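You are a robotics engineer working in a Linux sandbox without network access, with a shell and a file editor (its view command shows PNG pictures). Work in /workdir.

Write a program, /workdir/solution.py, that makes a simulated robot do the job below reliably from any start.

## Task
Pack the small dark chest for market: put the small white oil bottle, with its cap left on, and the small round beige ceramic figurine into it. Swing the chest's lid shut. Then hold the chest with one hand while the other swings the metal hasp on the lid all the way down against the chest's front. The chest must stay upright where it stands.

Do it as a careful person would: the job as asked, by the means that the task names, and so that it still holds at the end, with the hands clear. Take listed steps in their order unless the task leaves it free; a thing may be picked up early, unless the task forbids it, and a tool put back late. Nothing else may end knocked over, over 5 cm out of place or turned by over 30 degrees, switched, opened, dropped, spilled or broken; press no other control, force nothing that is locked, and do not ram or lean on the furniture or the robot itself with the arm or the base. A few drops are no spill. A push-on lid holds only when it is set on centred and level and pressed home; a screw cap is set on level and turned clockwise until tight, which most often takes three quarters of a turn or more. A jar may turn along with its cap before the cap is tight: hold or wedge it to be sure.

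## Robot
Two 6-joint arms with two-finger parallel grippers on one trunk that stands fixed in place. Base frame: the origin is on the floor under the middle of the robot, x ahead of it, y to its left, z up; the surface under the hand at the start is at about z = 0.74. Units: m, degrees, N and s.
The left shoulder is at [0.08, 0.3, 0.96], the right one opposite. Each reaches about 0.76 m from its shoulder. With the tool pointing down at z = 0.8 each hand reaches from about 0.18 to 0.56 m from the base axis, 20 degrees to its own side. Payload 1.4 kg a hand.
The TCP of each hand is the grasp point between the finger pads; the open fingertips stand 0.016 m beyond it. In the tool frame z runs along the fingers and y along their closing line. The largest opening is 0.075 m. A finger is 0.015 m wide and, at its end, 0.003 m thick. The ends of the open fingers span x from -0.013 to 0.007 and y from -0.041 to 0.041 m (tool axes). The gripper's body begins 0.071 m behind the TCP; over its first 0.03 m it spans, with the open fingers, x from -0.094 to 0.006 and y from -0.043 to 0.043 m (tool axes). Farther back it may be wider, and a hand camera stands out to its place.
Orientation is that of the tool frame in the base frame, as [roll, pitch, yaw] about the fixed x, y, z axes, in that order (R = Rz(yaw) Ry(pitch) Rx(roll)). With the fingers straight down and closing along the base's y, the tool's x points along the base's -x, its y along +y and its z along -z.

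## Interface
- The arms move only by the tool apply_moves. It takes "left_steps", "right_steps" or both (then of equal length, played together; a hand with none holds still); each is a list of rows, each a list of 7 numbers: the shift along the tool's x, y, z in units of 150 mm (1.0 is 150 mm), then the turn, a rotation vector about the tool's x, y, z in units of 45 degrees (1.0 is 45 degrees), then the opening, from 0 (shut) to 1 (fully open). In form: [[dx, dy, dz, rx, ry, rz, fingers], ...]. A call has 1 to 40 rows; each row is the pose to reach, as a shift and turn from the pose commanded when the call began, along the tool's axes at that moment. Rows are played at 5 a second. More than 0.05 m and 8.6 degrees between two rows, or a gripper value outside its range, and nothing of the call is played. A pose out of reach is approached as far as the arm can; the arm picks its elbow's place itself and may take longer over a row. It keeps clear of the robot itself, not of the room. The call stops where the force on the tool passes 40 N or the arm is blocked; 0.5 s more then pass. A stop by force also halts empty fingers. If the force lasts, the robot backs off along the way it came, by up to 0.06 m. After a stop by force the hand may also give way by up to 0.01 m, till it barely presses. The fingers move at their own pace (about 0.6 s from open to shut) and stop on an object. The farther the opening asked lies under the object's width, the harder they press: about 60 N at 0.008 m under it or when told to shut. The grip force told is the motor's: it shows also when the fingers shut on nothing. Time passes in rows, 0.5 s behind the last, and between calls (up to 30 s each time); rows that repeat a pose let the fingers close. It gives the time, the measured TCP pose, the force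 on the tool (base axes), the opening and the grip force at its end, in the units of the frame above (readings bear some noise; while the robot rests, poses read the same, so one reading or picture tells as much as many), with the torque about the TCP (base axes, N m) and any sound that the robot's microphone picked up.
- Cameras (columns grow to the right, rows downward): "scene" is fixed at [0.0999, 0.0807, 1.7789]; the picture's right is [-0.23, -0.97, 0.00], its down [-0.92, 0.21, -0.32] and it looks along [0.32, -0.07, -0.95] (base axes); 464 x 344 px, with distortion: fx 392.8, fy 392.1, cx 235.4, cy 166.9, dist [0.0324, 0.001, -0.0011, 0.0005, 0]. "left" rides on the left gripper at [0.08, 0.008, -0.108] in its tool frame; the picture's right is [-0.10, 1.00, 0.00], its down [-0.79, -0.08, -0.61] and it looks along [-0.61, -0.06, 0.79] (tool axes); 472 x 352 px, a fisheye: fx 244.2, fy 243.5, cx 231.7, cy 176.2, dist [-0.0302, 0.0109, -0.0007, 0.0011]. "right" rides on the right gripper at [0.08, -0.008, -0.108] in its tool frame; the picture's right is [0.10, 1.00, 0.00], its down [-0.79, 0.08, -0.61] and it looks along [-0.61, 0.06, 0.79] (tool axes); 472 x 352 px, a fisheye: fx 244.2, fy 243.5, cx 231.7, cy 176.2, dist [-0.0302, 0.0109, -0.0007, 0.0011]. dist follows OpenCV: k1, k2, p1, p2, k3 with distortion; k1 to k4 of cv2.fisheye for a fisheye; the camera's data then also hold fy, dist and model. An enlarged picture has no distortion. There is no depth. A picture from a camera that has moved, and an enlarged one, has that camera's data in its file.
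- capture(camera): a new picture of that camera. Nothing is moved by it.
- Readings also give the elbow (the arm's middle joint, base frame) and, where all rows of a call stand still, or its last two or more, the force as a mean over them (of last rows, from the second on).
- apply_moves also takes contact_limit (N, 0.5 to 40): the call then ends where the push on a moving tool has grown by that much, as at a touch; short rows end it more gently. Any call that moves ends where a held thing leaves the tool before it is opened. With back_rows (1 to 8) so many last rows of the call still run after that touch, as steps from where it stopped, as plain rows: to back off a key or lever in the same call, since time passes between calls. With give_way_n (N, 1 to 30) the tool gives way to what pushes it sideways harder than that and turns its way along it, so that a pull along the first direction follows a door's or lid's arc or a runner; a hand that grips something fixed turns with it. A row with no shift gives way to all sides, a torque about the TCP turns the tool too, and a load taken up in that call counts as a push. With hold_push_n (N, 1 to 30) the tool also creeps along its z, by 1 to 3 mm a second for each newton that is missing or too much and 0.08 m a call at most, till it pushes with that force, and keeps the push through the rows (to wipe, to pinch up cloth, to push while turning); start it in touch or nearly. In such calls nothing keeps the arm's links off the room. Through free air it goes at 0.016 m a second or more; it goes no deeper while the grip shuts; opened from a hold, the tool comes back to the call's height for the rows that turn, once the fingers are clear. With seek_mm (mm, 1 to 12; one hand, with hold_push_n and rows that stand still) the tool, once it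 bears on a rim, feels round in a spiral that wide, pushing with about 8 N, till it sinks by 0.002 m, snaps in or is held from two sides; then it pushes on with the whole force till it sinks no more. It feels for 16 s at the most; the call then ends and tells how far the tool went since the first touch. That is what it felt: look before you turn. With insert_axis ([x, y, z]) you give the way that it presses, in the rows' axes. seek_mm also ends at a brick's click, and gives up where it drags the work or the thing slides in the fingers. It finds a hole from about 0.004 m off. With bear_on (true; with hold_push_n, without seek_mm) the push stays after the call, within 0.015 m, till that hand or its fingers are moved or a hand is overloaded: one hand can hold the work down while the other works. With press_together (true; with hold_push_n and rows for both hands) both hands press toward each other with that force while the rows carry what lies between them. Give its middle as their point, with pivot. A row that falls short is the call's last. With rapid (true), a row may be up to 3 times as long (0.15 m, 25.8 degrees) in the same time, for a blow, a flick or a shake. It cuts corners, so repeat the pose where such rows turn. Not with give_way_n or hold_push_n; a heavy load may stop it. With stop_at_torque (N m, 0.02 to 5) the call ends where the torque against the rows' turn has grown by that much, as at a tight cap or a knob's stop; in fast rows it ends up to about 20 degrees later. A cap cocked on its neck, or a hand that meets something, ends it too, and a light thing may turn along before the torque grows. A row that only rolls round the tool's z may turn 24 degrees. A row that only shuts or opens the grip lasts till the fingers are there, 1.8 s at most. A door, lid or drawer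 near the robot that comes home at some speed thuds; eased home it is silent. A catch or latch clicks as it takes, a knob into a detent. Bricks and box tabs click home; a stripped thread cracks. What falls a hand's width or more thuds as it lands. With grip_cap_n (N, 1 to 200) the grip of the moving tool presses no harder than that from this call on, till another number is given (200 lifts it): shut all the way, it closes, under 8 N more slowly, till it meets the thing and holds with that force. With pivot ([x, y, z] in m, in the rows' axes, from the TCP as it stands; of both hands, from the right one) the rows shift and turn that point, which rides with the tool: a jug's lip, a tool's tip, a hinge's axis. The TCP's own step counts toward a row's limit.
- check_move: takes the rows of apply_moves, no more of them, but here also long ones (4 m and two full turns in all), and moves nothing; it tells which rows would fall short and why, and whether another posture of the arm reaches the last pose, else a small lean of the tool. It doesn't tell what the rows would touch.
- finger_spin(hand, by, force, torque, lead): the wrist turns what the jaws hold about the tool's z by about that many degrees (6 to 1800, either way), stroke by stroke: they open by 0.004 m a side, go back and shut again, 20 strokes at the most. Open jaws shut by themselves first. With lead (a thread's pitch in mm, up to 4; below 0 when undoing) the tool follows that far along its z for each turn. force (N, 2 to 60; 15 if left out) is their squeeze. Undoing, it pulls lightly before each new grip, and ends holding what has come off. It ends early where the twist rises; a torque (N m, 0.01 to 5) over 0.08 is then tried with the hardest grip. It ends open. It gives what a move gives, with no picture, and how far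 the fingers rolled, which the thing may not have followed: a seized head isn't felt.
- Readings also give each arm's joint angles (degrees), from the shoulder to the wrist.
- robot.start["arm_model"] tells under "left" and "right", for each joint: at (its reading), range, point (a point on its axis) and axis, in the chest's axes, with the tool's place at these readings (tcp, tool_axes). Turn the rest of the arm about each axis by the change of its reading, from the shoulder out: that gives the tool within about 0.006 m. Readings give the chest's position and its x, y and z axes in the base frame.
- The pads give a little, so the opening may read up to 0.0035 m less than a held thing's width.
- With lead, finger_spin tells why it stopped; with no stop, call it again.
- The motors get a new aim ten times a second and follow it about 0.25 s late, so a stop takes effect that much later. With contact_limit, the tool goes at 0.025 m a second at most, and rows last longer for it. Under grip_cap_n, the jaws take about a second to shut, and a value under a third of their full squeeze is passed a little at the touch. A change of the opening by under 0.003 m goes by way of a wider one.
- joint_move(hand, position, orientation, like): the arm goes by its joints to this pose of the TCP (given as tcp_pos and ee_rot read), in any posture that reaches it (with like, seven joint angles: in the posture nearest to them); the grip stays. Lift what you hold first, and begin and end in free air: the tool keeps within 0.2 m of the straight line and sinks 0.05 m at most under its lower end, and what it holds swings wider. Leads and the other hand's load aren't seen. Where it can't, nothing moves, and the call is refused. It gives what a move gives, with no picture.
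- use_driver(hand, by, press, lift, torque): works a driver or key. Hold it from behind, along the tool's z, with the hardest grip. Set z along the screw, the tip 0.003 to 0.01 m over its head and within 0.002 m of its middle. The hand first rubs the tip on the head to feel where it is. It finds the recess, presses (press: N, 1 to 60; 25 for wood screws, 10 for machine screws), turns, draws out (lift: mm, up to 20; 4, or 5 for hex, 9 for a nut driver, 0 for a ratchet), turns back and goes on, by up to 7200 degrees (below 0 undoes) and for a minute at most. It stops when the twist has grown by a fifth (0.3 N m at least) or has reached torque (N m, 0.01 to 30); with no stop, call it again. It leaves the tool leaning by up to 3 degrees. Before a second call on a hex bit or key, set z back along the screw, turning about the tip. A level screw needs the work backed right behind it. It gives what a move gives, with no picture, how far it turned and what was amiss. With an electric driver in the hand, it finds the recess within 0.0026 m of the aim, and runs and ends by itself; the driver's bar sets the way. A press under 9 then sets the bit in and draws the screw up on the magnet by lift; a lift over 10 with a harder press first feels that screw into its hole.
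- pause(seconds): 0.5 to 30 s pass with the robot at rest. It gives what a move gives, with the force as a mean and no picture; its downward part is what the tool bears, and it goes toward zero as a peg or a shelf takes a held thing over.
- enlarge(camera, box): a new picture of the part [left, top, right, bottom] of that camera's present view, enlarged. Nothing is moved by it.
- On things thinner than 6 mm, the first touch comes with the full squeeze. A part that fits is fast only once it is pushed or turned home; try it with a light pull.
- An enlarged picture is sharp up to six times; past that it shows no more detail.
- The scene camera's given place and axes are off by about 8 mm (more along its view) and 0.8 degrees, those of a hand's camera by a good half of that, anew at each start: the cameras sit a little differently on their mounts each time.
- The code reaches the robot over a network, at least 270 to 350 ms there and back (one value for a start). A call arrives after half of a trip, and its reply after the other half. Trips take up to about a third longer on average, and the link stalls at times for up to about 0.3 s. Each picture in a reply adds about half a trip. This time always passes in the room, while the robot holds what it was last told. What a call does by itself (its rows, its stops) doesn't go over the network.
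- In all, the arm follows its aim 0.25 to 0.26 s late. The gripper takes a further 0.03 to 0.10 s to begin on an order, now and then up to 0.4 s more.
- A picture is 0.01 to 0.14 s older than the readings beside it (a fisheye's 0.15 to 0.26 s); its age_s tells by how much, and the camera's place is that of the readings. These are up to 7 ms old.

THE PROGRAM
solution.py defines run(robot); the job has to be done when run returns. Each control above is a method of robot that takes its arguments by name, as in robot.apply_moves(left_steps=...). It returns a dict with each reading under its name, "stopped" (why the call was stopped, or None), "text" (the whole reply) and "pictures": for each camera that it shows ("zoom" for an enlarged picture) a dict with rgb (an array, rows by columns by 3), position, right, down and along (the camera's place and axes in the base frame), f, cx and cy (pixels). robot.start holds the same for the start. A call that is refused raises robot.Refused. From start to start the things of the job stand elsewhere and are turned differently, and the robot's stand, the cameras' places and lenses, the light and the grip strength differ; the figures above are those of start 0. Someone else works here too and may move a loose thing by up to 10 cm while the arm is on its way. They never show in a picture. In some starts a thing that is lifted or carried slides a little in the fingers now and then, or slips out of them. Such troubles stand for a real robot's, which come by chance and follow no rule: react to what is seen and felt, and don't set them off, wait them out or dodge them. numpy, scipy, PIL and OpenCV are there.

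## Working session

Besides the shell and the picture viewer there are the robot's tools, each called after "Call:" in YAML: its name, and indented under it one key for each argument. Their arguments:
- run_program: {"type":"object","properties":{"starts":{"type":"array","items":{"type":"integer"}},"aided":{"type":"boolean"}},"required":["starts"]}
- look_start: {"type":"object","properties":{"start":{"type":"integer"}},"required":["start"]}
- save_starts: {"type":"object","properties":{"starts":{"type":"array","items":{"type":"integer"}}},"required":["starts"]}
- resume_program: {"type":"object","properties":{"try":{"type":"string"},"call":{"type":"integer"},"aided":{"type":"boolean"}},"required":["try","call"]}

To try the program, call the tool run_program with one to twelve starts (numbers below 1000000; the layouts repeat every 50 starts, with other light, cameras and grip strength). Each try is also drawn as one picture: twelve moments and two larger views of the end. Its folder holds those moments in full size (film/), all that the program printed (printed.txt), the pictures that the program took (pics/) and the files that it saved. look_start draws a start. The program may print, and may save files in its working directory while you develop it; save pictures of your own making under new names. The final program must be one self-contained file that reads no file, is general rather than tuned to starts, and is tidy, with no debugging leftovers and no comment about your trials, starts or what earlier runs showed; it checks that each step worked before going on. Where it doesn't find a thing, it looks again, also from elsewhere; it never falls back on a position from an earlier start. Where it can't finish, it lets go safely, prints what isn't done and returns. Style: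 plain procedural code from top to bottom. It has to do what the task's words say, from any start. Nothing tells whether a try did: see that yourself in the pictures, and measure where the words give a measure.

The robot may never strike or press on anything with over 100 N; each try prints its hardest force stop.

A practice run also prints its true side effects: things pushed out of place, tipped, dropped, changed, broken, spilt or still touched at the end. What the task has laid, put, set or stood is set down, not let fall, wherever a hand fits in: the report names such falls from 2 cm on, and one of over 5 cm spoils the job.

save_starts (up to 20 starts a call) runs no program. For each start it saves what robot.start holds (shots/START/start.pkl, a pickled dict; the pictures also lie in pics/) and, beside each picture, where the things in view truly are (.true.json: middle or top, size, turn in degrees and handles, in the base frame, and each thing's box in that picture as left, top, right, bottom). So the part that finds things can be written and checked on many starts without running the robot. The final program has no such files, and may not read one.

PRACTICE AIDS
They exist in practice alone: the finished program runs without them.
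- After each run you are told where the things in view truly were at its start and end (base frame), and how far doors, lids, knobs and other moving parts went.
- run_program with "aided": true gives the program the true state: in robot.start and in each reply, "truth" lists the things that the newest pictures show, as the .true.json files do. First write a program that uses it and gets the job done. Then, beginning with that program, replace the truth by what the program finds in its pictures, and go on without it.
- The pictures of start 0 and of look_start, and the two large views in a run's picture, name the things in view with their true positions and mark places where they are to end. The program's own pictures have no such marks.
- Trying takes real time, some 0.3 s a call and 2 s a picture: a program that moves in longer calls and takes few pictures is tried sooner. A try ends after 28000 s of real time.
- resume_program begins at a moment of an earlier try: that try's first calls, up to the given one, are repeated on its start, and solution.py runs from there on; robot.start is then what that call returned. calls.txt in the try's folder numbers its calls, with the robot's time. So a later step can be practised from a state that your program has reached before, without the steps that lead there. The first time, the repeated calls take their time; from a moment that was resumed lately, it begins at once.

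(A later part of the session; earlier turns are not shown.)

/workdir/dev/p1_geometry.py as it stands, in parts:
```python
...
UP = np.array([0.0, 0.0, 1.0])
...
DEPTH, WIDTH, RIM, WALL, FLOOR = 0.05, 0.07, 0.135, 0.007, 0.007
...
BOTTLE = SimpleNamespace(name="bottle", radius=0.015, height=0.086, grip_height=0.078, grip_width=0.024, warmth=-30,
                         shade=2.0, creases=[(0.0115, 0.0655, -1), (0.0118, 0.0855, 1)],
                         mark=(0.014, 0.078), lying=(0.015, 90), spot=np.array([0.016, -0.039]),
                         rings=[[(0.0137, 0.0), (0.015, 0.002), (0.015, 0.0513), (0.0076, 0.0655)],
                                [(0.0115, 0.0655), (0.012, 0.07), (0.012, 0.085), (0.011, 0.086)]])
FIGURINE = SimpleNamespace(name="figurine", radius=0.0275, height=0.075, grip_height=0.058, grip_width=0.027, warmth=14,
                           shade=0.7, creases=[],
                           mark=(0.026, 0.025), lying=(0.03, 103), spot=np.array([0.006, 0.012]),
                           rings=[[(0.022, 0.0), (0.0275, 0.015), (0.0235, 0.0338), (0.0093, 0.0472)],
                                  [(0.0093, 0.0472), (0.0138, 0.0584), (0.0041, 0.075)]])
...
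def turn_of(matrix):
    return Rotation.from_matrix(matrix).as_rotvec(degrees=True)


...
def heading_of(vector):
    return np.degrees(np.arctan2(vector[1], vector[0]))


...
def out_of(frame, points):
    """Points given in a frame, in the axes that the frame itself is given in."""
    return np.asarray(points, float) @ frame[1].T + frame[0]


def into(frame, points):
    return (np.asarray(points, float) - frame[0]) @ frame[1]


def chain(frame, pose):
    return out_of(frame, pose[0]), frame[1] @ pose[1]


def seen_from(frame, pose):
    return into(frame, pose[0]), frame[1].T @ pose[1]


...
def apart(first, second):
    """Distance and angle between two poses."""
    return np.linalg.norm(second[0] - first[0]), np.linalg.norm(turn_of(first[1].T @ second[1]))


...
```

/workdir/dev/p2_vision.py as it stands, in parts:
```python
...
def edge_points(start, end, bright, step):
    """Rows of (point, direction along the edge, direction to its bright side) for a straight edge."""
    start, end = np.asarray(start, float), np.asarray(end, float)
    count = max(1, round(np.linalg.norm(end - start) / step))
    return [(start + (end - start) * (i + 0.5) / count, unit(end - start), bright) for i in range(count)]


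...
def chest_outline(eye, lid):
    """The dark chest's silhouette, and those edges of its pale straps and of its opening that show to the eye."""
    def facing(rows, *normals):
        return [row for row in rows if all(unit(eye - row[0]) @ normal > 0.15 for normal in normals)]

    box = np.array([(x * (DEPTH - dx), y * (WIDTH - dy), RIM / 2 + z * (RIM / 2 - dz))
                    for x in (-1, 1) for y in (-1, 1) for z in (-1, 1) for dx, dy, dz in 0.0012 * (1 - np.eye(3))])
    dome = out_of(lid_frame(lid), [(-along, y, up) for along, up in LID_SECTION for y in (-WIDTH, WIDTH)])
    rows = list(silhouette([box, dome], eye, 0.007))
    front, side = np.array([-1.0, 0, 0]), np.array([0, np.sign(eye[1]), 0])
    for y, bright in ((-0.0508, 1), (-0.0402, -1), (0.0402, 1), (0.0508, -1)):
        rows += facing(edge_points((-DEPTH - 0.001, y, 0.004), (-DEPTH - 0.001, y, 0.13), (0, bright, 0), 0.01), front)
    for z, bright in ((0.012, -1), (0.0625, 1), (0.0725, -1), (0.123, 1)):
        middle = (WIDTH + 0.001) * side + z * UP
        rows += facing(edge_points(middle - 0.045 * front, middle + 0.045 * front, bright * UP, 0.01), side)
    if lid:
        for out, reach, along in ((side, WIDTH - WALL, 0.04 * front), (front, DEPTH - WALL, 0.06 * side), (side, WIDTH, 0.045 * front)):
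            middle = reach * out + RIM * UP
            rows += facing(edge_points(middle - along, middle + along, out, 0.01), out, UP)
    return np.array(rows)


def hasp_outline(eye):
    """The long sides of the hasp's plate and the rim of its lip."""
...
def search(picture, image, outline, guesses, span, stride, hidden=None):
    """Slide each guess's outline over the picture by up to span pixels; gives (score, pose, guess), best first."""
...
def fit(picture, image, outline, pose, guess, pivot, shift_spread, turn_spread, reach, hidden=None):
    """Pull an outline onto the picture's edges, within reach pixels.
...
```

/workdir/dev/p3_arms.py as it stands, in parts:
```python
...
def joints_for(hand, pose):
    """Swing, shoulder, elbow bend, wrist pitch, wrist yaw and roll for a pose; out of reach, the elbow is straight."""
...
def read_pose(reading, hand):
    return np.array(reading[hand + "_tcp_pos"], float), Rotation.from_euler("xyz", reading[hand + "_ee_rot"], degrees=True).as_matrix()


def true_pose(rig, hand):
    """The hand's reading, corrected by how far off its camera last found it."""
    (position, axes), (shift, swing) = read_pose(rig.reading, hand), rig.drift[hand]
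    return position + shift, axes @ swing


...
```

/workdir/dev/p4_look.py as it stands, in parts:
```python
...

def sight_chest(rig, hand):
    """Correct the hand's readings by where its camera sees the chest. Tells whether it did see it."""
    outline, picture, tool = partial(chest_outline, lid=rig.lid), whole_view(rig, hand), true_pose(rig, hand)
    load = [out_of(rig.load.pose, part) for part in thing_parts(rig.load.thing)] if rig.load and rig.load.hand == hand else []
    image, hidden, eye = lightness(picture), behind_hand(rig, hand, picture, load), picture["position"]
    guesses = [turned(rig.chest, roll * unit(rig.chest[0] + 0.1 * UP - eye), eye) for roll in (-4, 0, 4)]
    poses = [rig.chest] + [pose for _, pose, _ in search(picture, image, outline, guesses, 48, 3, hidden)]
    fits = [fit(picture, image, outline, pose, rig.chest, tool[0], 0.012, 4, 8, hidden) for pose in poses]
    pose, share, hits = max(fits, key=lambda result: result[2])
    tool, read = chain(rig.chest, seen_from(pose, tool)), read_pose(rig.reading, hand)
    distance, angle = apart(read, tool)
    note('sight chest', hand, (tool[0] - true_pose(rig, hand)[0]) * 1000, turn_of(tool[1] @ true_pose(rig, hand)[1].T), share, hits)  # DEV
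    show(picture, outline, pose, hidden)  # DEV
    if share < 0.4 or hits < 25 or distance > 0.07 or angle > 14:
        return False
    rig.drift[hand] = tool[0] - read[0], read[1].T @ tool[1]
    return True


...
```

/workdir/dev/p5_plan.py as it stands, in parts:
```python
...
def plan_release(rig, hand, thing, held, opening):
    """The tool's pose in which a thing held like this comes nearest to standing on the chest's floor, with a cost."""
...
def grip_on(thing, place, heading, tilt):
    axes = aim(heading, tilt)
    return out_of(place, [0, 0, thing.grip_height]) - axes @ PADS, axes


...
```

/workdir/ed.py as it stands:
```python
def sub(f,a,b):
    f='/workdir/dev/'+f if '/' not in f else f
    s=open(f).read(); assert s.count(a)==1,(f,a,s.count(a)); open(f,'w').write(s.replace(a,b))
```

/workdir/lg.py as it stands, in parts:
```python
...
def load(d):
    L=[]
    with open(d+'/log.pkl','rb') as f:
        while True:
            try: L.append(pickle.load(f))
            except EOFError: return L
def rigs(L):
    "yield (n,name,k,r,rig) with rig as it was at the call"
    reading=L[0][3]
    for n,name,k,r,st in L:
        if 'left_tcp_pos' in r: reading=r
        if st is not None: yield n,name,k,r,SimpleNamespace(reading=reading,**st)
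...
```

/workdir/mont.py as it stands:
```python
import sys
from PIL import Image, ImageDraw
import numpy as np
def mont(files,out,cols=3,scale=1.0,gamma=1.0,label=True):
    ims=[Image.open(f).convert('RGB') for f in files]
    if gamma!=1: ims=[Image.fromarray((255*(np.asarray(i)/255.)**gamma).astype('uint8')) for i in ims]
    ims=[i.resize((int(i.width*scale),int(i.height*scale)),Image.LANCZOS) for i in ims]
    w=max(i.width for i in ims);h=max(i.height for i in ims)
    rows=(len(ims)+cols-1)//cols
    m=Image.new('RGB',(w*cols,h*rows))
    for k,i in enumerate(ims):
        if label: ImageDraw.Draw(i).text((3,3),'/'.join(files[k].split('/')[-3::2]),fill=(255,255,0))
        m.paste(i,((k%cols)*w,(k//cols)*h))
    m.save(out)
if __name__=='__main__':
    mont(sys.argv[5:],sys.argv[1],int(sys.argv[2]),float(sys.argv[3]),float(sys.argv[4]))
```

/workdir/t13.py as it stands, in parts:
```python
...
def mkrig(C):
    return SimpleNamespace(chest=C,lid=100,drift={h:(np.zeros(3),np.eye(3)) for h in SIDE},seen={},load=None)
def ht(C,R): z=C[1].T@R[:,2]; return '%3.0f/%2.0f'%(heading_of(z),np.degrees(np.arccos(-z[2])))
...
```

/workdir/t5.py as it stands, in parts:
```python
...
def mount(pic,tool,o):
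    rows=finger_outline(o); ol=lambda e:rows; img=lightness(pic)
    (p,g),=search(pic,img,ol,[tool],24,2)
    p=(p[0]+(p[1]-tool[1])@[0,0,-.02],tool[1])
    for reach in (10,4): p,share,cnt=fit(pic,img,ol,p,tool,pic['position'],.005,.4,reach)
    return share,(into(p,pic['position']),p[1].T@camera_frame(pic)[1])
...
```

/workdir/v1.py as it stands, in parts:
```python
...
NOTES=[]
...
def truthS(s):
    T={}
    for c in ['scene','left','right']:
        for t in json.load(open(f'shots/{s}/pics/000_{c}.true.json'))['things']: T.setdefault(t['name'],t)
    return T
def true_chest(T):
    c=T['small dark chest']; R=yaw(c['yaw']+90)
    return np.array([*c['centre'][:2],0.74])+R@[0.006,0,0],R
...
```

```bash
cd /workdir; python3 mont.py /tmp/m.png 3 1 1 runs/016_start1/v025.jpg runs/016_start1/v028.jpg runs/016_start1/v030.jpg runs/016_start1/v032.jpg runs/016_start1/v034.jpg runs/016_start1/v042.jpg; cat t14.py; cat v1.py
```

```text
from lg import *
class Fake:
    def __init__(s,r,start): s.r=r; s.start=start
    def capture(s,**k): return s.r
    enlarge=capture
import v1
d=sys.argv[1]; L=load(d); ims=[]
for n,name,k,r,rig in rigs(L):
    if name=='capture' and k['camera']!='scene' and (not sys.argv[2:] or str(n) in sys.argv[2:]):
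        rig.robot=Fake(r,L[0][3]); rig.drift=dict(rig.drift)
        v1.show=lambda p,o,pose,h: ims.append(overlay(p,o,pose,h,s=1))
        t=time.time(); ok=sight_chest(rig,k['camera']); a=NOTES[-1]; print(n,a[1],a[2].round(1),a[3].round(1),'%.2f %.0f'%a[4:6],ok,'%.2fs'%(time.time()-t))
sheet(ims[:16],'/tmp/m.png',4)
import pickle,json,glob,time,sys
import numpy as np
np.set_printoptions(suppress=True,linewidth=170)
exec(''.join(open(f).read() for f in sorted(glob.glob('dev/p[0-9]_*.py'))))
NOTES=[]
def note(*a): NOTES.append(a)
def show(*a): pass
def truthS(s):
    T={}
    for c in ['scene','left','right']:
        for t in json.load(open(f'shots/{s}/pics/000_{c}.true.json'))['things']: T.setdefault(t['name'],t)
    return T
def true_chest(T):
    c=T['small dark chest']; R=yaw(c['yaw']+90)
    return np.array([*c['centre'][:2],0.74])+R@[0.006,0,0],R
def pose_of(r,h): return np.array(r[h+'_tcp_pos'],float),Rotation.from_euler('xyz',r[h+'_ee_rot'],degrees=True).as_matrix()
def overlay(pic,outline,pose,hidden=None,s=2,g=.7,im=None,col=(0,255,0)):
    if im is None:
        im=(255*(pic['rgb']/255.)**g).astype('uint8')
        if hidden is not None: im[hidden,0]=np.minimum(255,im[hidden,0].astype(int)+40)
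        im=cv2.resize(im,None,fx=s,fy=s,interpolation=cv2.INTER_CUBIC)
    _,px,n=draw_outline(pic,outline,pose,hidden)
    for p in px: cv2.circle(im,tuple(np.round(((p+.5)*s-.5)*8).astype(int)),9,col,-1,cv2.LINE_AA,3)
    return im
def sheet(ims,out,cols):
    h=max(i.shape[0] for i in ims);w=max(i.shape[1] for i in ims)
    M=np.zeros((h*((len(ims)+cols-1)//cols),w*cols,3),'uint8')
    for k,i in enumerate(ims): M[k//cols*h:k//cols*h+i.shape[0],k%cols*w:k%cols*w+i.shape[1]]=i
    cv2.imwrite(out,M[...,::-1])
```

View /tmp/m.png

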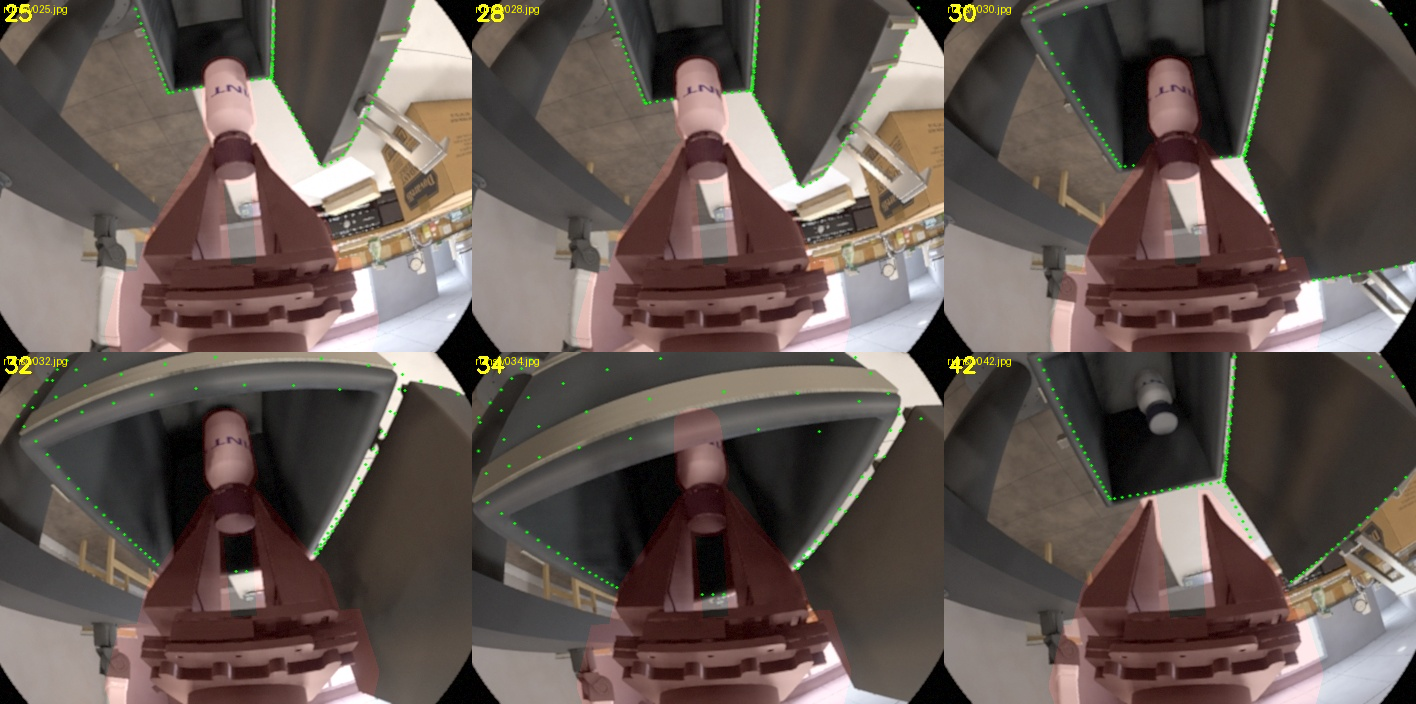

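```bash
cd /workdir; sed -n '/packing the figurine$/,$p' runs/016_start2/notes.txt | grep -vE " go | lids " | cut -c1-170; ls runs/016_start2 runs/016_start2/film | head -80; python3 - <<'E'
from lg import *
L=load('runs/016_start2')
for n,name,k,r,rig in rigs(L):
    if n in (70,): print(r['text'][-900:]); print([t for t in r['truth'] if 'hen' in t['name']])
    if n>70 and 'truth' in r: print(n,name,[t for t in r['truth'] if 'hen' in t['name']])
E
```

```text
46 t83 ===== packing the figurine
47 t83 scene chest [408.7 -66.7 740.0] -0.665 0.765 100
49 t83 sight figurine scene ([465.7 120.6 737.9] [0.006 0.008 1.000]) 0.835 50.1 
49 t83 plan grip figurine left 0.0202 [-23.8 27.0 118.6 -15.6 -0.1 0.1] -23.9 50
51 t127 sight chest left [0.3 -8.9 -11.4] [0.4 3.1 1.5] 0.611 106
52 t127 sight figurine left ([467.6 122.6 738.3] [0.026 -0.007 1.000]) 0.89 74.8 
52 t127 plan grip figurine left 0.0227 [-23.5 34.5 89.7 30.8 0.0 -0.0] -23.5 25
53 t138       TRUTH fig [87.0 275.0 37.0] tilt 0
54 t138 sight figurine left ([484.4 131.0 741.9] [0.004 0.002 1.000]) 0.0213 2 
54 t138 !!!!! packing the figurine the figurine is no longer where it was seen
56 t146 scene chest [408.7 -66.7 740.0] -0.663 0.765 100
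58 t146 sight figurine scene ([499.0 207.8 736.5] [0.003 0.003 1.000]) 0.841 50.5 
58 t146 plan grip figurine left 0.0177 [-11.8 28.5 107.0 4.5 -0.0 0.0] -11.9 40
60 t166 sight chest left [2.3 -6.7 1.8] [-0.124 -0.127 -0.211] 0.702 66
61 t166 sight figurine left ([503.3 206.7 738.8] [0.034 -0.005 0.999]) 0.866 73.6 
61 t166 plan grip figurine left 0.0227 [-11.9 36.0 87.0 32.0 0.0 0.0] -11.9 25
63 t176 sight figurine left ([502.9 206.4 734.9] [0.034 0.003 0.999]) 0.801 72.1 
65 t179 sight figurine left ([503.2 206.7 734.8] [0.029 0.002 1.000]) 0.767 75.1 
67 t184       TRUTH fig [89.0 275.0 38.0] tilt 0
67 t184 gripped 0.0253 [21.9 -0.6 55.5] [-0.447 0.008 -0.895]
68 t186       TRUTH fig [80.0 277.0 59.0] tilt 2
69 t186 sight figurine left ([495.7 207.8 757.9] [0.049 -0.004 0.999]) 0.869 61.7 
69 t186 held [1.173 0.611 1.092] [-0.445 0.003 -0.896] 0.0253
70 t190 STOP stopped in row 8 (left hand): the held thing left the tool; the commanded pose is now the measured one
70 t190       TRUTH fig [115.0 359.0 22.0] tilt 103
70 t190 !!!!! packing the figurine a move ended early: stopped in row 8 (left hand): the held thing left the tool; the commanded pose is now the measured one
73 t200 sight chest left [-5.0 12.2 4.4] [1.472 1.607 0.433] 0.554 110
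73 t200 !!!!! packing the figurine the figurine has slipped out of the fingers
runs/016_start2:
calls.txt
film
film.png
log.pkl
notes.txt
pics
printed.txt
sights.pkl
solution.py
v006.jpg
v008.jpg
v009.jpg
v011.jpg
v013.jpg
v019.jpg
v021.jpg
v022.jpg
v025.jpg
v027.jpg
v029.jpg
v031.jpg
v033.jpg
v036.jpg
v039.jpg
v041.jpg
v042.jpg
v043.jpg
v044.jpg
v045.jpg
v046.jpg
v049.jpg
v051.jpg
v052.jpg
v054.jpg
v058.jpg
v060.jpg
v061.jpg
v063.jpg
v065.jpg
v069.jpg
v073.jpg

runs/016_start2/film:
00_0s.png
01_10s.png
02_31s.png
03_43s.png
04_63s.png
05_75s.png
06_93s.png
07_106s.png
08_138s.png
09_147s.png
10_186s.png
11_201s.png
time: 190.0
left_tcp_pos: [0.4944, 0.2232, 0.9305]
left_ee_rot: [179.6, 27.3, 166.2]
left_wrist_force: [0.6, 0.4, 0.3]
left_wrist_torque: [-0.01, 0.02, -0.01]
left_opening: 0.0006
left_finger_force: 0.0
left_joint angles: [9.9, 22.5, 0.0, 90.3, 39.9, 88.5, -3.6]
left_elbow: [0.1792, 0.2773, 1.206]
right_tcp_pos: [0.2222, -0.5061, 0.9609]
right_ee_rot: [-179.6, 19.8, 134.7]
right_wrist_force: [-0.1, 0.8, -0.2]
right_wrist_torque: [-0.03, -0.01, -0.04]
right_opening: 0.03
right_finger_force: 0.0
right_joint angles: [-51.9, -10.8, 0.0, 118.5, 52.5, 88.1, -6.3]
right_elbow: [0.0408, -0.2763, 1.2215]
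left joints allow a turn about the tool's z of: [110.0, -120.0]
chest position: [0.0001, -0.0001, 0.9601]
chest axes: [[1.0, 0.0, 0.0], [0.0, 1.0, 0.0], [0.0, 0.0, 1.0]]
stopped in row 8 (left hand): the held thing left the tool; the commanded pose is now the measured one
[{'name': 'cream hen figurine', 'centre': [0.526, 0.309, 0.762], 'size': [0.055, 0.055, 0.075], 'yaw': 159.0, 'tilt': 103, 'foot_top_z': [0.726, 0.799]}]
71 apply_moves [{'name': 'cream hen figurine', 'centre': [0.526, 0.309, 0.762], 'size': [0.055, 0.055, 0.075], 'yaw': 159.0, 'tilt': 103, 'foot_top_z': [0.726, 0.799]}]
72 apply_moves [{'name': 'cream hen figurine', 'centre': [0.526, 0.309, 0.762], 'size': [0.055, 0.055, 0.075], 'yaw': 159.0, 'tilt': 103, 'foot_top_z': [0.726, 0.799]}]
73 capture [{'name': 'cream hen figurine', 'centre': [0.526, 0.309, 0.762], 'size': [0.055, 0.055, 0.075], 'yaw': 159.0, 'tilt': 103, 'foot_top_z': [0.726, 0.799]}, {'name': 'kitchen scale', 'centre': [0.44, -0.785, 0.749], 'size': [0.17, 0.2, 0.018], 'yaw': -90.0, 'tilt': 0, 'foot_top_z': [0.74, 0.758]}]
```

```bash
cd /workdir; cat > t18.py <<'E'
from lg import *
rows=[]
for d in sorted(glob.glob('runs/01[4-9]_start*')):
    L=load(d); R=list(rigs(L)); last={}
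    shares={int(l.split()[0]):float(l.split()[-2]) for l in open(d+'/notes.txt') if 'sight chest' in l}
    for (n,name,k,r,rig),nxt in zip(R,R[1:]):
        if n in shares:
            h=k['camera']; P=read_pose(rig.reading,h); D=nxt[4].drift[h]
            if h in last:
                P0,D0,s0,j0=last[h]
                j=joints_for(h,P)
                rows.append((*apart(P,P0),np.linalg.norm(D[0]-D0[0]),np.linalg.norm(turn_of(D[1].T@D0[1])),min(s0,shares[n]),np.abs(j-j0).max(),d[5:],n))
            last[h]=(P,D,shares[n],joints_for(h,P))
rows.sort(key=lambda r:r[0])
A=np.array([r[:6] for r in rows])
for lo,hi in((0,.02),(.02,.04),(.04,.08),(.08,.15),(.15,.3),(.3,1)):
    m=(A[:,0]>=lo)&(A[:,0]<hi)&(A[:,4]>.6)
    if m.any(): print(lo,hi,m.sum(),'shift',np.percentile(A[m,2]*1000,[50,90,100]).round(1),'turn',np.percentile(A[m,3],[50,90,100]).round(1))
for r in rows:
    if r[0]<.15 and (r[2]>.004 or r[3]>2): print('%.3f %.1f | %.1f %.1f share %.2f dj %.0f'%(r[0],r[1],r[2]*1000,r[3],r[4],r[5]),r[6:])
E
python3 t18.py
```

```text
0 0.02 26 shift [1.2 2.5 3.1] turn [0.3 0.6 2.3]
0.02 0.04 9 shift [ 2.8  5.4 11.1] turn [0.4 0.6 0.7]
0.04 0.08 19 shift [ 2.5  9.7 14.3] turn [0.8 3.8 4.7]
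0.08 0.15 23 shift [ 6.  10.  12.6] turn [0.9 4.3 5.4]
0.15 0.3 6 shift [ 7.8 11.3 12. ] turn [2.3 5.1 6.6]
0.007 3.5 | 3.1 2.3 share 0.74 dj 7 ('016_start5', 126)
0.008 90.7 | 6.8 9.4 share 0.57 dj 86 ('015_start3', 67)
0.009 0.6 | 4.4 0.5 share 0.45 dj 2 ('016_start1', 39)
0.020 0.3 | 3.5 5.3 share 0.29 dj 3 ('015_start2', 44)
0.025 3.5 | 11.1 0.6 share 0.68 dj 8 ('016_start5', 116)
0.045 2.6 | 4.8 7.1 share 0.48 dj 13 ('016_start1', 32)
0.051 3.4 | 4.9 0.8 share 0.83 dj 8 ('015_start4', 109)
0.053 4.0 | 4.0 4.7 share 0.69 dj 8 ('015_start3', 89)
0.054 4.3 | 8.6 2.2 share 0.79 dj 9 ('015_start3', 106)
0.055 9.9 | 4.8 2.2 share 0.47 dj 27 ('015_start3', 70)
0.058 6.7 | 5.5 1.3 share 0.67 dj 23 ('015_start4', 92)
0.064 46.6 | 11.8 3.6 share 0.69 dj 47 ('015_start4', 107)
0.066 48.4 | 14.3 4.4 share 0.76 dj 52 ('015_start3', 104)
0.071 0.9 | 4.2 1.3 share 0.59 dj 17 ('015_start3', 26)
0.073 0.6 | 4.2 1.2 share 0.60 dj 19 ('015_start2', 40)
0.073 1.1 | 9.1 2.8 share 0.64 dj 16 ('016_start1', 30)
0.082 4.7 | 8.9 0.5 share 0.60 dj 25 ('015_start2', 108)
0.087 13.1 | 4.2 0.7 share 0.55 dj 12 ('015_start2', 66)
0.089 15.1 | 7.9 1.8 share 0.79 dj 49 ('015_start4', 111)
0.089 25.6 | 10.3 2.8 share 0.78 dj 46 ('015_start3', 108)
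0.089 91.5 | 9.0 4.4 share 0.83 dj 81 ('016_start1', 120)
0.092 63.2 | 11.4 4.5 share 0.76 dj 54 ('015_start2', 111)
0.093 83.3 | 12.6 3.8 share 0.68 dj 72 ('016_start5', 114)
0.095 0.3 | 8.6 3.3 share 0.70 dj 20 ('015_start2', 49)
0.096 2.2 | 11.9 3.1 share 0.45 dj 23 ('016_start1', 42)
0.102 12.6 | 7.3 0.3 share 0.61 dj 15 ('016_start2', 60)
0.118 81.8 | 8.9 5.4 share 0.62 dj 94 ('016_start5', 63)
0.121 75.9 | 9.7 3.6 share 0.58 dj 55 ('016_start5', 97)
0.123 19.9 | 5.4 1.6 share 0.72 dj 42 ('015_start3', 116)
0.124 10.8 | 5.0 0.8 share 0.71 dj 36 ('016_start1', 129)
0.125 60.5 | 5.4 0.3 share 0.64 dj 62 ('015_start4', 95)
0.136 64.2 | 7.0 1.8 share 0.71 dj 74 ('016_start5', 19)
0.137 4.0 | 7.3 3.6 share 0.76 dj 40 ('016_start5', 121)
0.139 3.4 | 8.1 0.5 share 0.75 dj 42 ('015_start3', 99)
0.145 4.4 | 6.0 0.9 share 0.76 dj 46 ('015_start2', 119)
0.148 0.6 | 5.2 1.8 share 0.64 dj 38 ('015_start4', 102)
```

```bash
cd /workdir; cat > t19.py <<'E'
"re-run the sightings of the descents, in sequence; compare the held thing's place with the truth"
from lg import *
import v1
class Fake:
    def __init__(s,r,start): s.r=r; s.start=start
    def capture(s,**k): return s.r
    enlarge=capture
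NAME={'bottle':'small oil bottle','figurine':'cream hen figurine'}
errs=[]
for d in sorted(glob.glob(sys.argv[1])):
    L=load(d); T={}; drift=None; line=''
    for n,name,k,r,rig in rigs(L):
        T.update({t['name']:t for t in r.get('truth',[])})
        if name=='capture' and k['camera']!='scene' and rig.load is not None:
            h=k['camera']; rig.robot=Fake(r,L[0][3]); rig.drift=dict(rig.drift); first=drift is None
            rig.mount.setdefault('scene',(np.zeros(3),np.eye(3)))
            if not first: rig.drift[h]=drift
            ok=sight_chest(rig,h,**({} if first or len(sys.argv)<3 else eval(sys.argv[2]))); a=NOTES[-1]; drift=rig.drift[h]
            th=rig.load.thing; P=seen_from(rig.chest,chain(true_pose(rig,h),rig.load.pose))
            c=out_of(P,[0,0,th.height/2]); t=T[NAME[th.name]]; e=(c-into(true_chest(T),t['centre']))*1000; e[2]-=2 if th.name=='bottle' else 0
            tilt=np.degrees(np.arccos(P[1][2,2]))
            if first: line+='\n%s %s %d:'%(d[5:],th.name[:3],n)
            line+=' |%s%2.0f %2.0f %2.0f t%.0f/%d s%.0f'%(' ' if ok else 'X',*e,tilt,t['tilt'],100*a[4]); 
            if not first: errs.append((np.hypot(*e[:2]),abs(e[2]),abs(tilt-t['tilt'])))
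        elif rig.load is None: drift=None
    print(line,end='')
print(); print(np.percentile(errs,[50,90,100],axis=0).round(1))
E
python3 t19.py 'runs/01[4-6]_start*'
```

```text
015_start2 bot 33: | -4  8 11 t3/5 s69 | -2  5  7 t1/2 s77 | -3  5  4 t1/2 s60 |X-4  4  3 t0/2 s29 | -1  2  1 t4/2 s43 |X 1  5  0 t0/3 s84
015_start2 fig 80: | -2  1  2 t4/5 s84 | -2  0  1 t4/5 s81 | -2  2  1 t4/5 s80 | -2  1  1 t4/5 s81 | -1  2  1 t4/5 s82 | -2  1  0 t4/5 s92
015_start3 bot 20: | -1  0 -0 t5/6 s59 | -1  0 -2 t3/4 s59 |  0  0 -1 t5/5 s59 |  0 -0 -0 t3/4 s59 | -0 -1 -0 t4/4 s64 |  1 -1 -1 t4/5 s64
015_start3 fig 61: | -1 -1  1 t6/7 s75 |  0 -1  4 t12/8 s57 | -1 -4  2 t5/5 s46 |X-1 -5  1 t4/5 s57 | -1 -3 -1 t4/5 s64 | -1 -2 -2 t4/5 s65
015_start4 bot 22: | -0 -4 -0 t1/5 s72 | -0 -4 -1 t0/0 s68 |  0 -3 -0 t0/0 s56 |X-0 -3  0 t0/1 s40 | -1 -0  1 t1/1 s56 |X-1 -1  1 t0/1 s0
015_start4 fig 59: | -2 -3  6 t4/8 s81 | -8  2  5 t4/7 s70 | -8  3  5 t5/6 s75 | -8  3  6 t5/6 s86 | -7  3  5 t4/7 s92 | -8  3  5 t4/7 s95
016_start1 bot 25: |  1 -4  0 t1/2 s63 |  0 -4 -0 t0/0 s64 | -2  2  5 t3/1 s67 | -6 -3  2 t8/3 s48 |X-6 -3  2 t0/11 s49 | -2 -4  0 t1/11 s45
016_start1 fig 69: |  2 -1  2 t1/1 s77 | -2  0  3 t0/1 s82 | -2  0  2 t0/0 s82 | -2  0  2 t0/0 s81 | -2 -0  2 t0/0 s88 | -2  1  3 t0/1 s93
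016_start2 bot 21: | -1 -1  1 t4/5 s56 | -0 -1  1 t0/1 s55 |  0 -2  1 t2/2 s64 |  0 -2  2 t0/1 s63 |  0 -3  2 t0/1 s61 |  0 -3  1 t0/1 s64
016_start2 fig 73: | -121 -331 184 t10/103 s55
016_start5 bot 19: |  1 -0  2 t5/6 s72 |  0 -2  2 t6/6 s68 | -0 -1  1 t0/0 s69 | -0 -2  2 t1/0 s68 |  0 -3  2 t1/1 s67 |  0 -2  1 t0/1 s71
016_start5 fig 63: | -1  1  1 t13/13 s76 | -2  1  2 t12/12 s73 | -1  0  2 t12/12 s75 | -2  1  2 t13/12 s91 | -2  1  1 t12/11 s91 | -2  1  1 t12/11 s86
[[ 2.4  1.5  0.7]
 [ 6.7  4.7  2.7]
 [ 8.4  7.3 10.7]]
```

```bash
cd /workdir; python3 - <<'E'
from ed import sub
sub('p2_vision.py','''        for out, reach, along in ((side, WIDTH - WALL, 0.04 * front), (front, DEPTH - WALL, 0.06 * side), (side, WIDTH, 0.045 * front)):
            middle = reach * out + RIM * UP
            rows += facing(edge_points(middle - along, middle + along, out, 0.01), out, UP)
''','''        for out, reach, along in ((side, WIDTH - WALL, 0.04 * front), (front, DEPTH - WALL, 0.06 * side), (side, WIDTH, 0.045 * front)):
            middle = reach * out + RIM * UP
            rows += facing(edge_points(middle - along, middle + along, out, 0.01), out, UP)
        if abs(eye[0]) < DEPTH and eye[2] < 0.35:
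            middle = (DEPTH - WALL) * front + RIM * UP
            rows += facing(edge_points(middle - 0.06 * side, middle + 0.06 * side, front, 0.007), UP)
''')
sub('p4_look.py','def sight_chest(rig, hand):','def sight_chest(rig, hand, doubt=1.0):')
sub('p4_look.py','''    poses = [rig.chest] + [pose for _, pose, _ in search(picture, image, outline, guesses, 48, 3, hidden)]
    fits = [fit(picture, image, outline, pose, rig.chest, tool[0], 0.012, 4, 8, hidden) for pose in poses]''','''    poses = [rig.chest] + [pose for _, pose, _ in search(picture, image, outline, guesses, 3 * int(16 * doubt), 3, hidden)]
    fits = [fit(picture, image, outline, pose, rig.chest, tool[0], 0.012 * doubt, 4 * doubt, 8, hidden) for pose in poses]''')
E
python3 t19.py 'runs/01[4-6]_start*' | grep -E "bot|^ ?\["; python3 t19.py 'runs/01[4-6]_start*' 'dict(doubt=.2)'
```

```text
015_start2 bot 33: | -2  4  7 t2/5 s66 | -2  5  7 t1/2 s68 | -3  4  4 t1/2 s52 |X-4  4  3 t0/2 s33 | -1 -2  2 t1/2 s49 |X-0  0  2 t4/3 s85
015_start3 bot 20: | -1  0 -1 t5/6 s57 |  0  0 -2 t4/4 s59 |  0 -0 -1 t5/5 s61 |  0 -0 -0 t3/4 s60 | -0 -1 -0 t4/4 s64 |  1 -1 -0 t4/5 s67
015_start4 bot 22: | -1  4  5 t2/5 s71 | -1  3  5 t2/0 s65 | -0 -3 -0 t0/0 s60 |X-0 -2  0 t0/1 s38 | -1 -0  1 t1/1 s56 |X-1 -1  1 t0/1 s0
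016_start1 bot 25: |  1 -4  0 t1/2 s66 |  1 -3 -0 t1/0 s69 |  0 -1  1 t1/1 s61 | -1 -1  1 t3/3 s53 |X-1 -1  1 t11/11 s40 |X-1 -0 -0 t11/11 s38
016_start2 bot 21: | -1 -0  0 t5/5 s59 | -0 -1  1 t1/1 s53 |  0 -1  1 t2/2 s64 |  0 -2  2 t0/1 s58 |  0 -3  2 t0/1 s62 |  0 -3  1 t0/1 s64
016_start5 bot 19: |  1 -0  2 t6/6 s71 |  0 -2  2 t6/6 s71 | -0 -1  1 t0/0 s69 |  0 -2  1 t1/0 s68 |  0 -3  2 t1/1 s68 |  0 -2  1 t0/1 s71
[[2.  1.4 0.6]
 [5.5 4.7 1.6]
 [8.4 7.2 2.9]]

015_start2 bot 33: | -2  4  7 t2/5 s66 | -0  0  4 t2/2 s65 | -0 -3  1 t1/2 s56 | -1 -1  1 t2/2 s42 |  1 -1  1 t2/2 s49 |X 2  2 -1 t2/3 s83
015_start2 fig 80: | -2  1  2 t4/5 s84 | -2  0  1 t4/5 s82 | -2  2  1 t4/5 s80 | -2  1  1 t4/5 s81 | -1  2  1 t4/5 s84 | -2  1  0 t4/5 s92
015_start3 bot 20: | -1  0 -1 t5/6 s57 | -0  0 -2 t4/4 s59 |  0 -0 -1 t5/5 s60 |  0 -0 -0 t3/4 s60 | -0 -1 -0 t4/4 s64 |  1 -1 -0 t4/5 s67
015_start3 fig 61: | -1 -1  1 t6/7 s75 | -4 -8 -0 t7/8 s42 |X-4 -8  1 t6/5 s31 |X-4 -9  0 t3/5 s34 |X-4 -9  1 t3/5 s44 |X-4 -9 -0 t3/5 s41
015_start4 bot 22: | -1  4  5 t2/5 s71 | -0  4  5 t2/0 s59 | -0 -1  0 t1/0 s60 |  0 -3  1 t0/1 s40 | -1 -0  1 t1/1 s53 |X-1 -1  0 t0/1 s0
015_start4 fig 59: | -2 -3  6 t4/8 s81 | -7  2  5 t4/7 s64 | -8  3  5 t5/6 s75 | -8  3  6 t5/6 s86 | -7  3  5 t4/7 s92 | -8  3  5 t4/7 s95
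016_start1 bot 25: |  1 -4  0 t1/2 s66 |  1 -3 -1 t1/0 s69 |  1 -1  1 t1/1 s68 | -1 -1  1 t3/3 s54 |X-1 -1  1 t11/11 s37 |X-1 -0 -0 t11/11 s37
016_start1 fig 69: |  2 -1  2 t1/1 s77 | -1  0  3 t0/1 s79 | -2  0  2 t0/0 s81 | -2  0  2 t0/0 s81 | -2 -0  2 t0/0 s88 | -2  1  3 t0/1 s93
016_start2 bot 21: | -1 -0  0 t5/5 s59 | -1 -1  1 t0/1 s56 |  0 -1  1 t2/2 s65 |  0 -2  2 t0/1 s59 |  0 -3  2 t0/1 s61 |  0 -3  1 t0/1 s64
016_start2 fig 73: | -121 -331 184 t10/103 s60
016_start5 bot 19: |  1 -0  2 t6/6 s71 |  0 -2  2 t6/6 s71 | -0 -1  1 t0/0 s69 |  0 -2  1 t1/0 s68 |  0 -3  2 t1/1 s68 |  0 -2  1 t0/1 s71
016_start5 fig 63: | -1  1  1 t13/13 s76 | -2  1  2 t12/12 s73 | -1  0  2 t12/12 s72 | -2  1  2 t13/12 s91 | -2  1  1 t12/11 s92 | -2  1  1 t12/11 s86
[[2.  1.2 0.6]
 [8.3 4.3 1.8]
 [9.7 5.5 2.8]]
```

```bash
cd /workdir; python3 - <<'E'
from ed import sub
sub('p2_vision.py','''        for out, reach, along in ((side, WIDTH - WALL, 0.04 * front), (front, DEPTH - WALL, 0.06 * side), (side, WIDTH, 0.045 * front)):
            middle = reach * out + RIM * UP
            rows += facing(edge_points(middle - along, middle + along, out, 0.01), out, UP)
        if abs(eye[0]) < DEPTH and eye[2] < 0.35:
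            middle = (DEPTH - WALL) * front + RIM * UP
            rows += facing(edge_points(middle - 0.06 * side, middle + 0.06 * side, front, 0.007), UP)
''','''        for reach, along in ((WIDTH - WALL, 0.04 * front), (WIDTH, 0.045 * front)):
            middle = reach * side + RIM * UP
            rows += facing(edge_points(middle - along, middle + along, side, 0.01), side, UP)
        middle = (DEPTH - WALL) * front + RIM * UP
        rows += facing(edge_points(middle - 0.06 * side, middle + 0.06 * side, front, 0.008), UP)
''')
sub('p4_look.py','def sight_chest(rig, hand, doubt=1.0):','def sight_chest(rig, hand):')
sub('p4_look.py','3 * int(16 * doubt), 3, hidden)]','48, 3, hidden)]')
sub('p4_look.py','0.012 * doubt, 4 * doubt, 8','0.012, 4, 8')
E
python3 t19.py 'runs/01[4-6]_start*' | grep -E "bot|^ ?\["; cp dev/p2_vision.py /tmp/p2.bak
python3 - <<'E'
from ed import sub
sub('p2_vision.py','''        middle = (DEPTH - WALL) * front + RIM * UP
''','''        middle = -(WIDTH - WALL) * side + RIM * UP
        rows += facing(edge_points(middle - 0.04 * front, middle + 0.04 * front, -side, 0.008), UP)
        middle = (DEPTH - WALL) * front + RIM * UP
''')
E
python3 t19.py 'runs/01[4-6]_start*'
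```

```text
015_start2 bot 33: | -4  8 11 t3/5 s65 | -2  5  7 t1/2 s69 | -3  5  4 t1/2 s54 |X-4  4  3 t0/2 s33 | -1 -2  2 t1/2 s49 |X-0  0  2 t4/3 s85
015_start3 bot 20: | -1  0 -0 t5/6 s58 |  0  0 -2 t4/4 s59 |  0 -0 -1 t5/5 s61 |  0 -0 -0 t3/4 s60 | -0 -1 -0 t4/4 s64 |  1 -1 -1 t4/5 s66
015_start4 bot 22: |  0 -4 -1 t1/5 s73 | -0 -4 -1 t0/0 s72 | -0 -3 -0 t0/0 s59 |X-0 -3  0 t0/1 s36 | -1 -0  1 t1/1 s57 |X-1 -1  1 t0/1 s0
016_start1 bot 25: |  1 -4  0 t1/2 s65 |  1 -3 -0 t1/0 s69 |  0 -1  1 t1/1 s60 | -1 -1  1 t3/3 s53 | -0  0  1 t11/11 s40 |X-1  1 -0 t11/11 s35
016_start2 bot 21: | -1 -0  0 t4/5 s59 | -0 -1  1 t0/1 s54 |  0 -1  1 t2/2 s64 |  0 -2  2 t0/1 s58 |  0 -3  2 t0/1 s62 |  0 -3  1 t0/1 s64
016_start5 bot 19: |  1 -0  2 t6/6 s72 |  0 -2  2 t6/6 s71 | -0 -1  1 t0/0 s69 |  0 -2  1 t1/0 s68 |  0 -3  2 t1/1 s68 |  0 -2  1 t0/1 s71
[[2.  1.3 0.6]
 [5.5 4.2 1.5]
 [8.4 7.3 2.8]]

015_start2 bot 33: | -3  6  7 t2/5 s60 | -2  6  7 t0/2 s67 | -3  7  4 t1/2 s46 |X-4  6  3 t0/2 s31 | -1  3  1 t4/2 s40 |X 0  5  0 t0/3 s84
015_start2 fig 80: | -2  1  1 t4/5 s75 | -2  0  1 t4/5 s72 | -2  2  1 t4/5 s80 | -2  1  1 t3/5 s80 | -1  2  1 t4/5 s82 | -2  1  0 t4/5 s92
015_start3 bot 20: | -1  0 -1 t5/6 s59 |  0  0 -2 t4/4 s58 |  0 -0 -1 t5/5 s61 |  0 -0 -0 t3/4 s61 | -0 -1 -0 t4/4 s63 |  1 -1 -1 t4/5 s66
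015_start3 fig 61: | -1 -0  1 t6/7 s73 | -1 -2 -0 t10/8 s62 | -1 -3  1 t6/5 s42 |X-1 -4 -0 t4/5 s55 | -1 -3 -1 t4/5 s64 | -1 -2 -2 t4/5 s65
015_start4 bot 22: | -0 -4 -1 t1/5 s65 | -0 -4 -1 t0/0 s70 | -0 -3 -0 t0/0 s60 | -0 -3  0 t0/1 s41 | -1 -0  1 t1/1 s55 |X-1 -1  1 t0/1 s0
015_start4 fig 59: | -2 -3  5 t4/8 s72 | -7  2  5 t4/7 s62 | -8  3  5 t5/6 s78 | -8  3  6 t5/6 s86 | -7  3  5 t4/7 s92 | -8  3  5 t4/7 s95
016_start1 bot 25: |  0 -3  0 t1/2 s63 |  0 -3 -0 t1/0 s66 |  0 -1  1 t1/1 s60 | -1 -1  1 t3/3 s51 |X-1 -1  1 t11/11 s39 |X-1 -0 -0 t11/11 s37
016_start1 fig 69: |  2 -1  2 t2/1 s69 | -2  0  3 t0/1 s69 | -2  0  2 t1/0 s79 | -2  0  2 t0/0 s83 | -2 -0  2 t0/0 s88 | -2  1  3 t0/1 s93
016_start2 bot 21: | -1 -0  0 t5/5 s57 | -0 -1  1 t0/1 s54 |  0 -1  1 t2/2 s65 |  0 -2  2 t0/1 s58 |  0 -3  2 t0/1 s62 |  0 -3  1 t0/1 s64
016_start2 fig 73: | -121 -331 183 t10/103 s62
016_start5 bot 19: |  1 -0  2 t6/6 s73 |  0 -2  2 t6/6 s71 | -0 -1  1 t0/0 s70 |  0 -2  1 t1/0 s69 |  0 -3  2 t0/1 s66 |  0 -2  1 t0/1 s71
016_start5 fig 63: | -1  1  1 t13/13 s68 | -2  1  2 t13/12 s68 | -1  0  2 t13/12 s71 | -2  1  2 t13/12 s91 | -2  1  1 t12/11 s91 | -2  1  1 t12/11 s86
[[2.  1.2 0.7]
 [7.3 4.2 1.8]
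 [8.4 7.2 2.9]]
```

```bash
cd /workdir; cp /tmp/p2.bak dev/p2_vision.py; cat > t20.py <<'E'
from t13 import *
for s in range(40):
    T=truthS(s); C=true_chest(T)
    print(s,C[0][:2].round(2),round(heading_of(C[1][:,0])),*[(into(C,T[n]['centre'])[:2]*100).round().astype(int) for n in('small oil bottle','cream hen figurine')],end=' | ' if s%3<2 else '\n')
print()
T=truthS(2); C=true_chest(T); rig=mkrig(C)
for th in(BOTTLE,FIGURINE):
    for t in(45,55,60,65,70,80,90):
        P=(np.array([.45,.2,.74]),np.eye(3)); held=seen_from(grip_on(th,P,0,t),P); t0=time.time()
        c,rel=plan_release(rig,'right' if th is BOTTLE else 'left',th,held,th.grip_width); Q=chain(rel,held)
        print(th.name,t,'%.3f'%c,ht(C,rel[1]),(into(C,Q[0])*1000).round(),'%.2fs'%(time.time()-t0))
    rig.seen['bottle']=(BOTTLE,chain(C,(np.array([0,-.031,.007]),np.eye(3))))
for s in (2,7,20):
    print([(t['name'],t['centre'][:2]) for t in truthS(s).values() if abs(t['centre'][1])<.7 and t['centre'][0]<.9 and not any(k in t['name'] for k in('chest','hen','oil'))])
E
python3 t20.py
```

```text
0 [0.43 0.1 ] -7 [  3 -20] [-8 16] | 1 [0.43 0.13] -2 [  6 -18] [ 6 20] | 2 [ 0.41 -0.05] 0 [ -4 -17] [ 5 19]
3 [0.42 0.01] -7 [ -4 -13] [-6 20] | 4 [ 0.43 -0.03] -6 [ -3 -17] [-12  23] | 5 [ 0.49 -0.02] -7 [ -2 -16] [ 1 12]
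6 [0.44 0.03] -42 [  4 -12] [ 9 19] | 7 [ 0.45 -0.05] 0 [ -4 -17] [ 0 22] | 8 [0.41 0.14] -7 [ -1 -16] [-7 25]
9 [0.48 0.  ] -11 [  1 -13] [-7 23] | 10 [0.51 0.05] 12 [ -6 -12] [-8 17] | 11 [0.44 0.05] 0 [ -4 -17] [ 5 20]
12 [ 0.52 -0.09] 0 [ -4 -17] [-2 28] | 13 [0.56 0.05] 0 [ -4 -17] [-18  21] | 14 [ 0.42 -0.08] 6 [ -5 -12] [-4 19]
15 [0.42 0.16] 0 [ -4 -17] [-4 25] | 16 [ 0.48 -0.03] 11 [ -6 -13] [-10  14] | 17 [0.52 0.03] -8 [  3 -14] [-3 20]
18 [0.54 0.02] -7 [  0 -20] [-14  20] | 19 [ 0.45 -0.07] 4 [ -3 -15] [-9 14] | 20 [0.52 0.16] 0 [ -4 -21] [-11  20]
21 [ 0.44 -0.  ] -6 [ -2 -22] [-6 18] | 22 [ 0.47 -0.08] 0 [ -4 -17] [-11  12] | 23 [ 0.45 -0.05] 0 [ -4 -17] [ 5 22]
24 [ 0.5  -0.03] 3 [  0 -14] [-1 28] | 25 [0.47 0.2 ] -4 [ -3 -18] [ 0 16] | 26 [0.41 0.1 ] 0 [  2 -22] [ 7 23]
27 [0.44 0.02] 4 [ -2 -20] [ 0 19] | 28 [0.42 0.04] 0 [ -4 -17] [-9 22] | 29 [0.47 0.18] 0 [ -4 -17] [ 3 26]
30 [ 0.52 -0.04] 6 [ -6 -21] [-11  15] | 31 [0.58 0.05] 0 [ -4 -17] [-14  11] | 32 [0.54 0.06] 7 [ -7 -14] [-2 22]
33 [0.61 0.05] 0 [ -4 -17] [-9 22] | 34 [0.47 0.06] 0 [ -4 -17] [ 3 22] | 35 [0.58 0.  ] 0 [ -4 -17] [-8 18]
36 [0.39 0.13] 10 [ -4 -20] [11 14] | 37 [0.58 0.  ] 0 [ -4 -17] [-6 27] | 38 [0.47 0.09] 2 [  0 -18] [-3 17]
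39 [0.53 0.05] 0 [ -4 -17] [-9 20] | 
bottle 45 0.015 -20/45 [ 20. -31.  17.] 0.26s
bottle 55 0.024 -20/43 [  4. -28.  18.] 0.26s
bottle 60 0.027 -20/48 [  4. -28.  25.] 0.26s
bottle 65 0.032 -20/53 [  4. -28.  32.] 0.24s
bottle 70 0.039 -20/58 [  4. -28.  38.] 0.22s
bottle 80 0.048 -10/68 [  3. -29.  46.] 0.21s
bottle 90 0.059 -10/78 [  7. -29.  56.] 0.12s
figurine 45 0.025   5/37 [ 5. 16. 25.] 1.04s
figurine 55 0.027   0/43 [ 6. 16. 28.] 1.01s
figurine 60 0.035   0/48 [ 6. 16. 36.] 0.95s
figurine 65 0.043   0/53 [ 6. 16. 44.] 0.93s
figurine 70 0.050   0/58 [ 6. 12. 51.] 0.70s
figurine 80 0.063   0/68 [ 6. 12. 64.] 0.57s
figurine 90 0.073   0/78 [-2. 12. 76.] 0.33s
[('lid', [0.371, -0.22]), ('marker pen', [0.569, -0.32]), ('wire bow', [0.648, 0.25]), ('front end fondant slice', [0.41, 0.685]), ('second fondant slice', [0.45, 0.685]), ('third fondant slice', [0.49, 0.685]), ('rear end fondant slice', [0.53, 0.685]), ('green plastic board', [0.49, 0.685])]
[('lid', [0.408, -0.22]), ('marker pen', [0.606, -0.32]), ('wire bow', [0.698, 0.25]), ('front end fondant slice', [0.46, 0.685]), ('second fondant slice', [0.5, 0.685]), ('third fondant slice', [0.54, 0.685]), ('green plastic board', [0.54, 0.685]), ('rear end fondant slice', [0.58, 0.685])]
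[('lid', [0.482, -0.054]), ('wire bow', [0.698, 0.35]), ('marker pen', [0.68, -0.154])]
```

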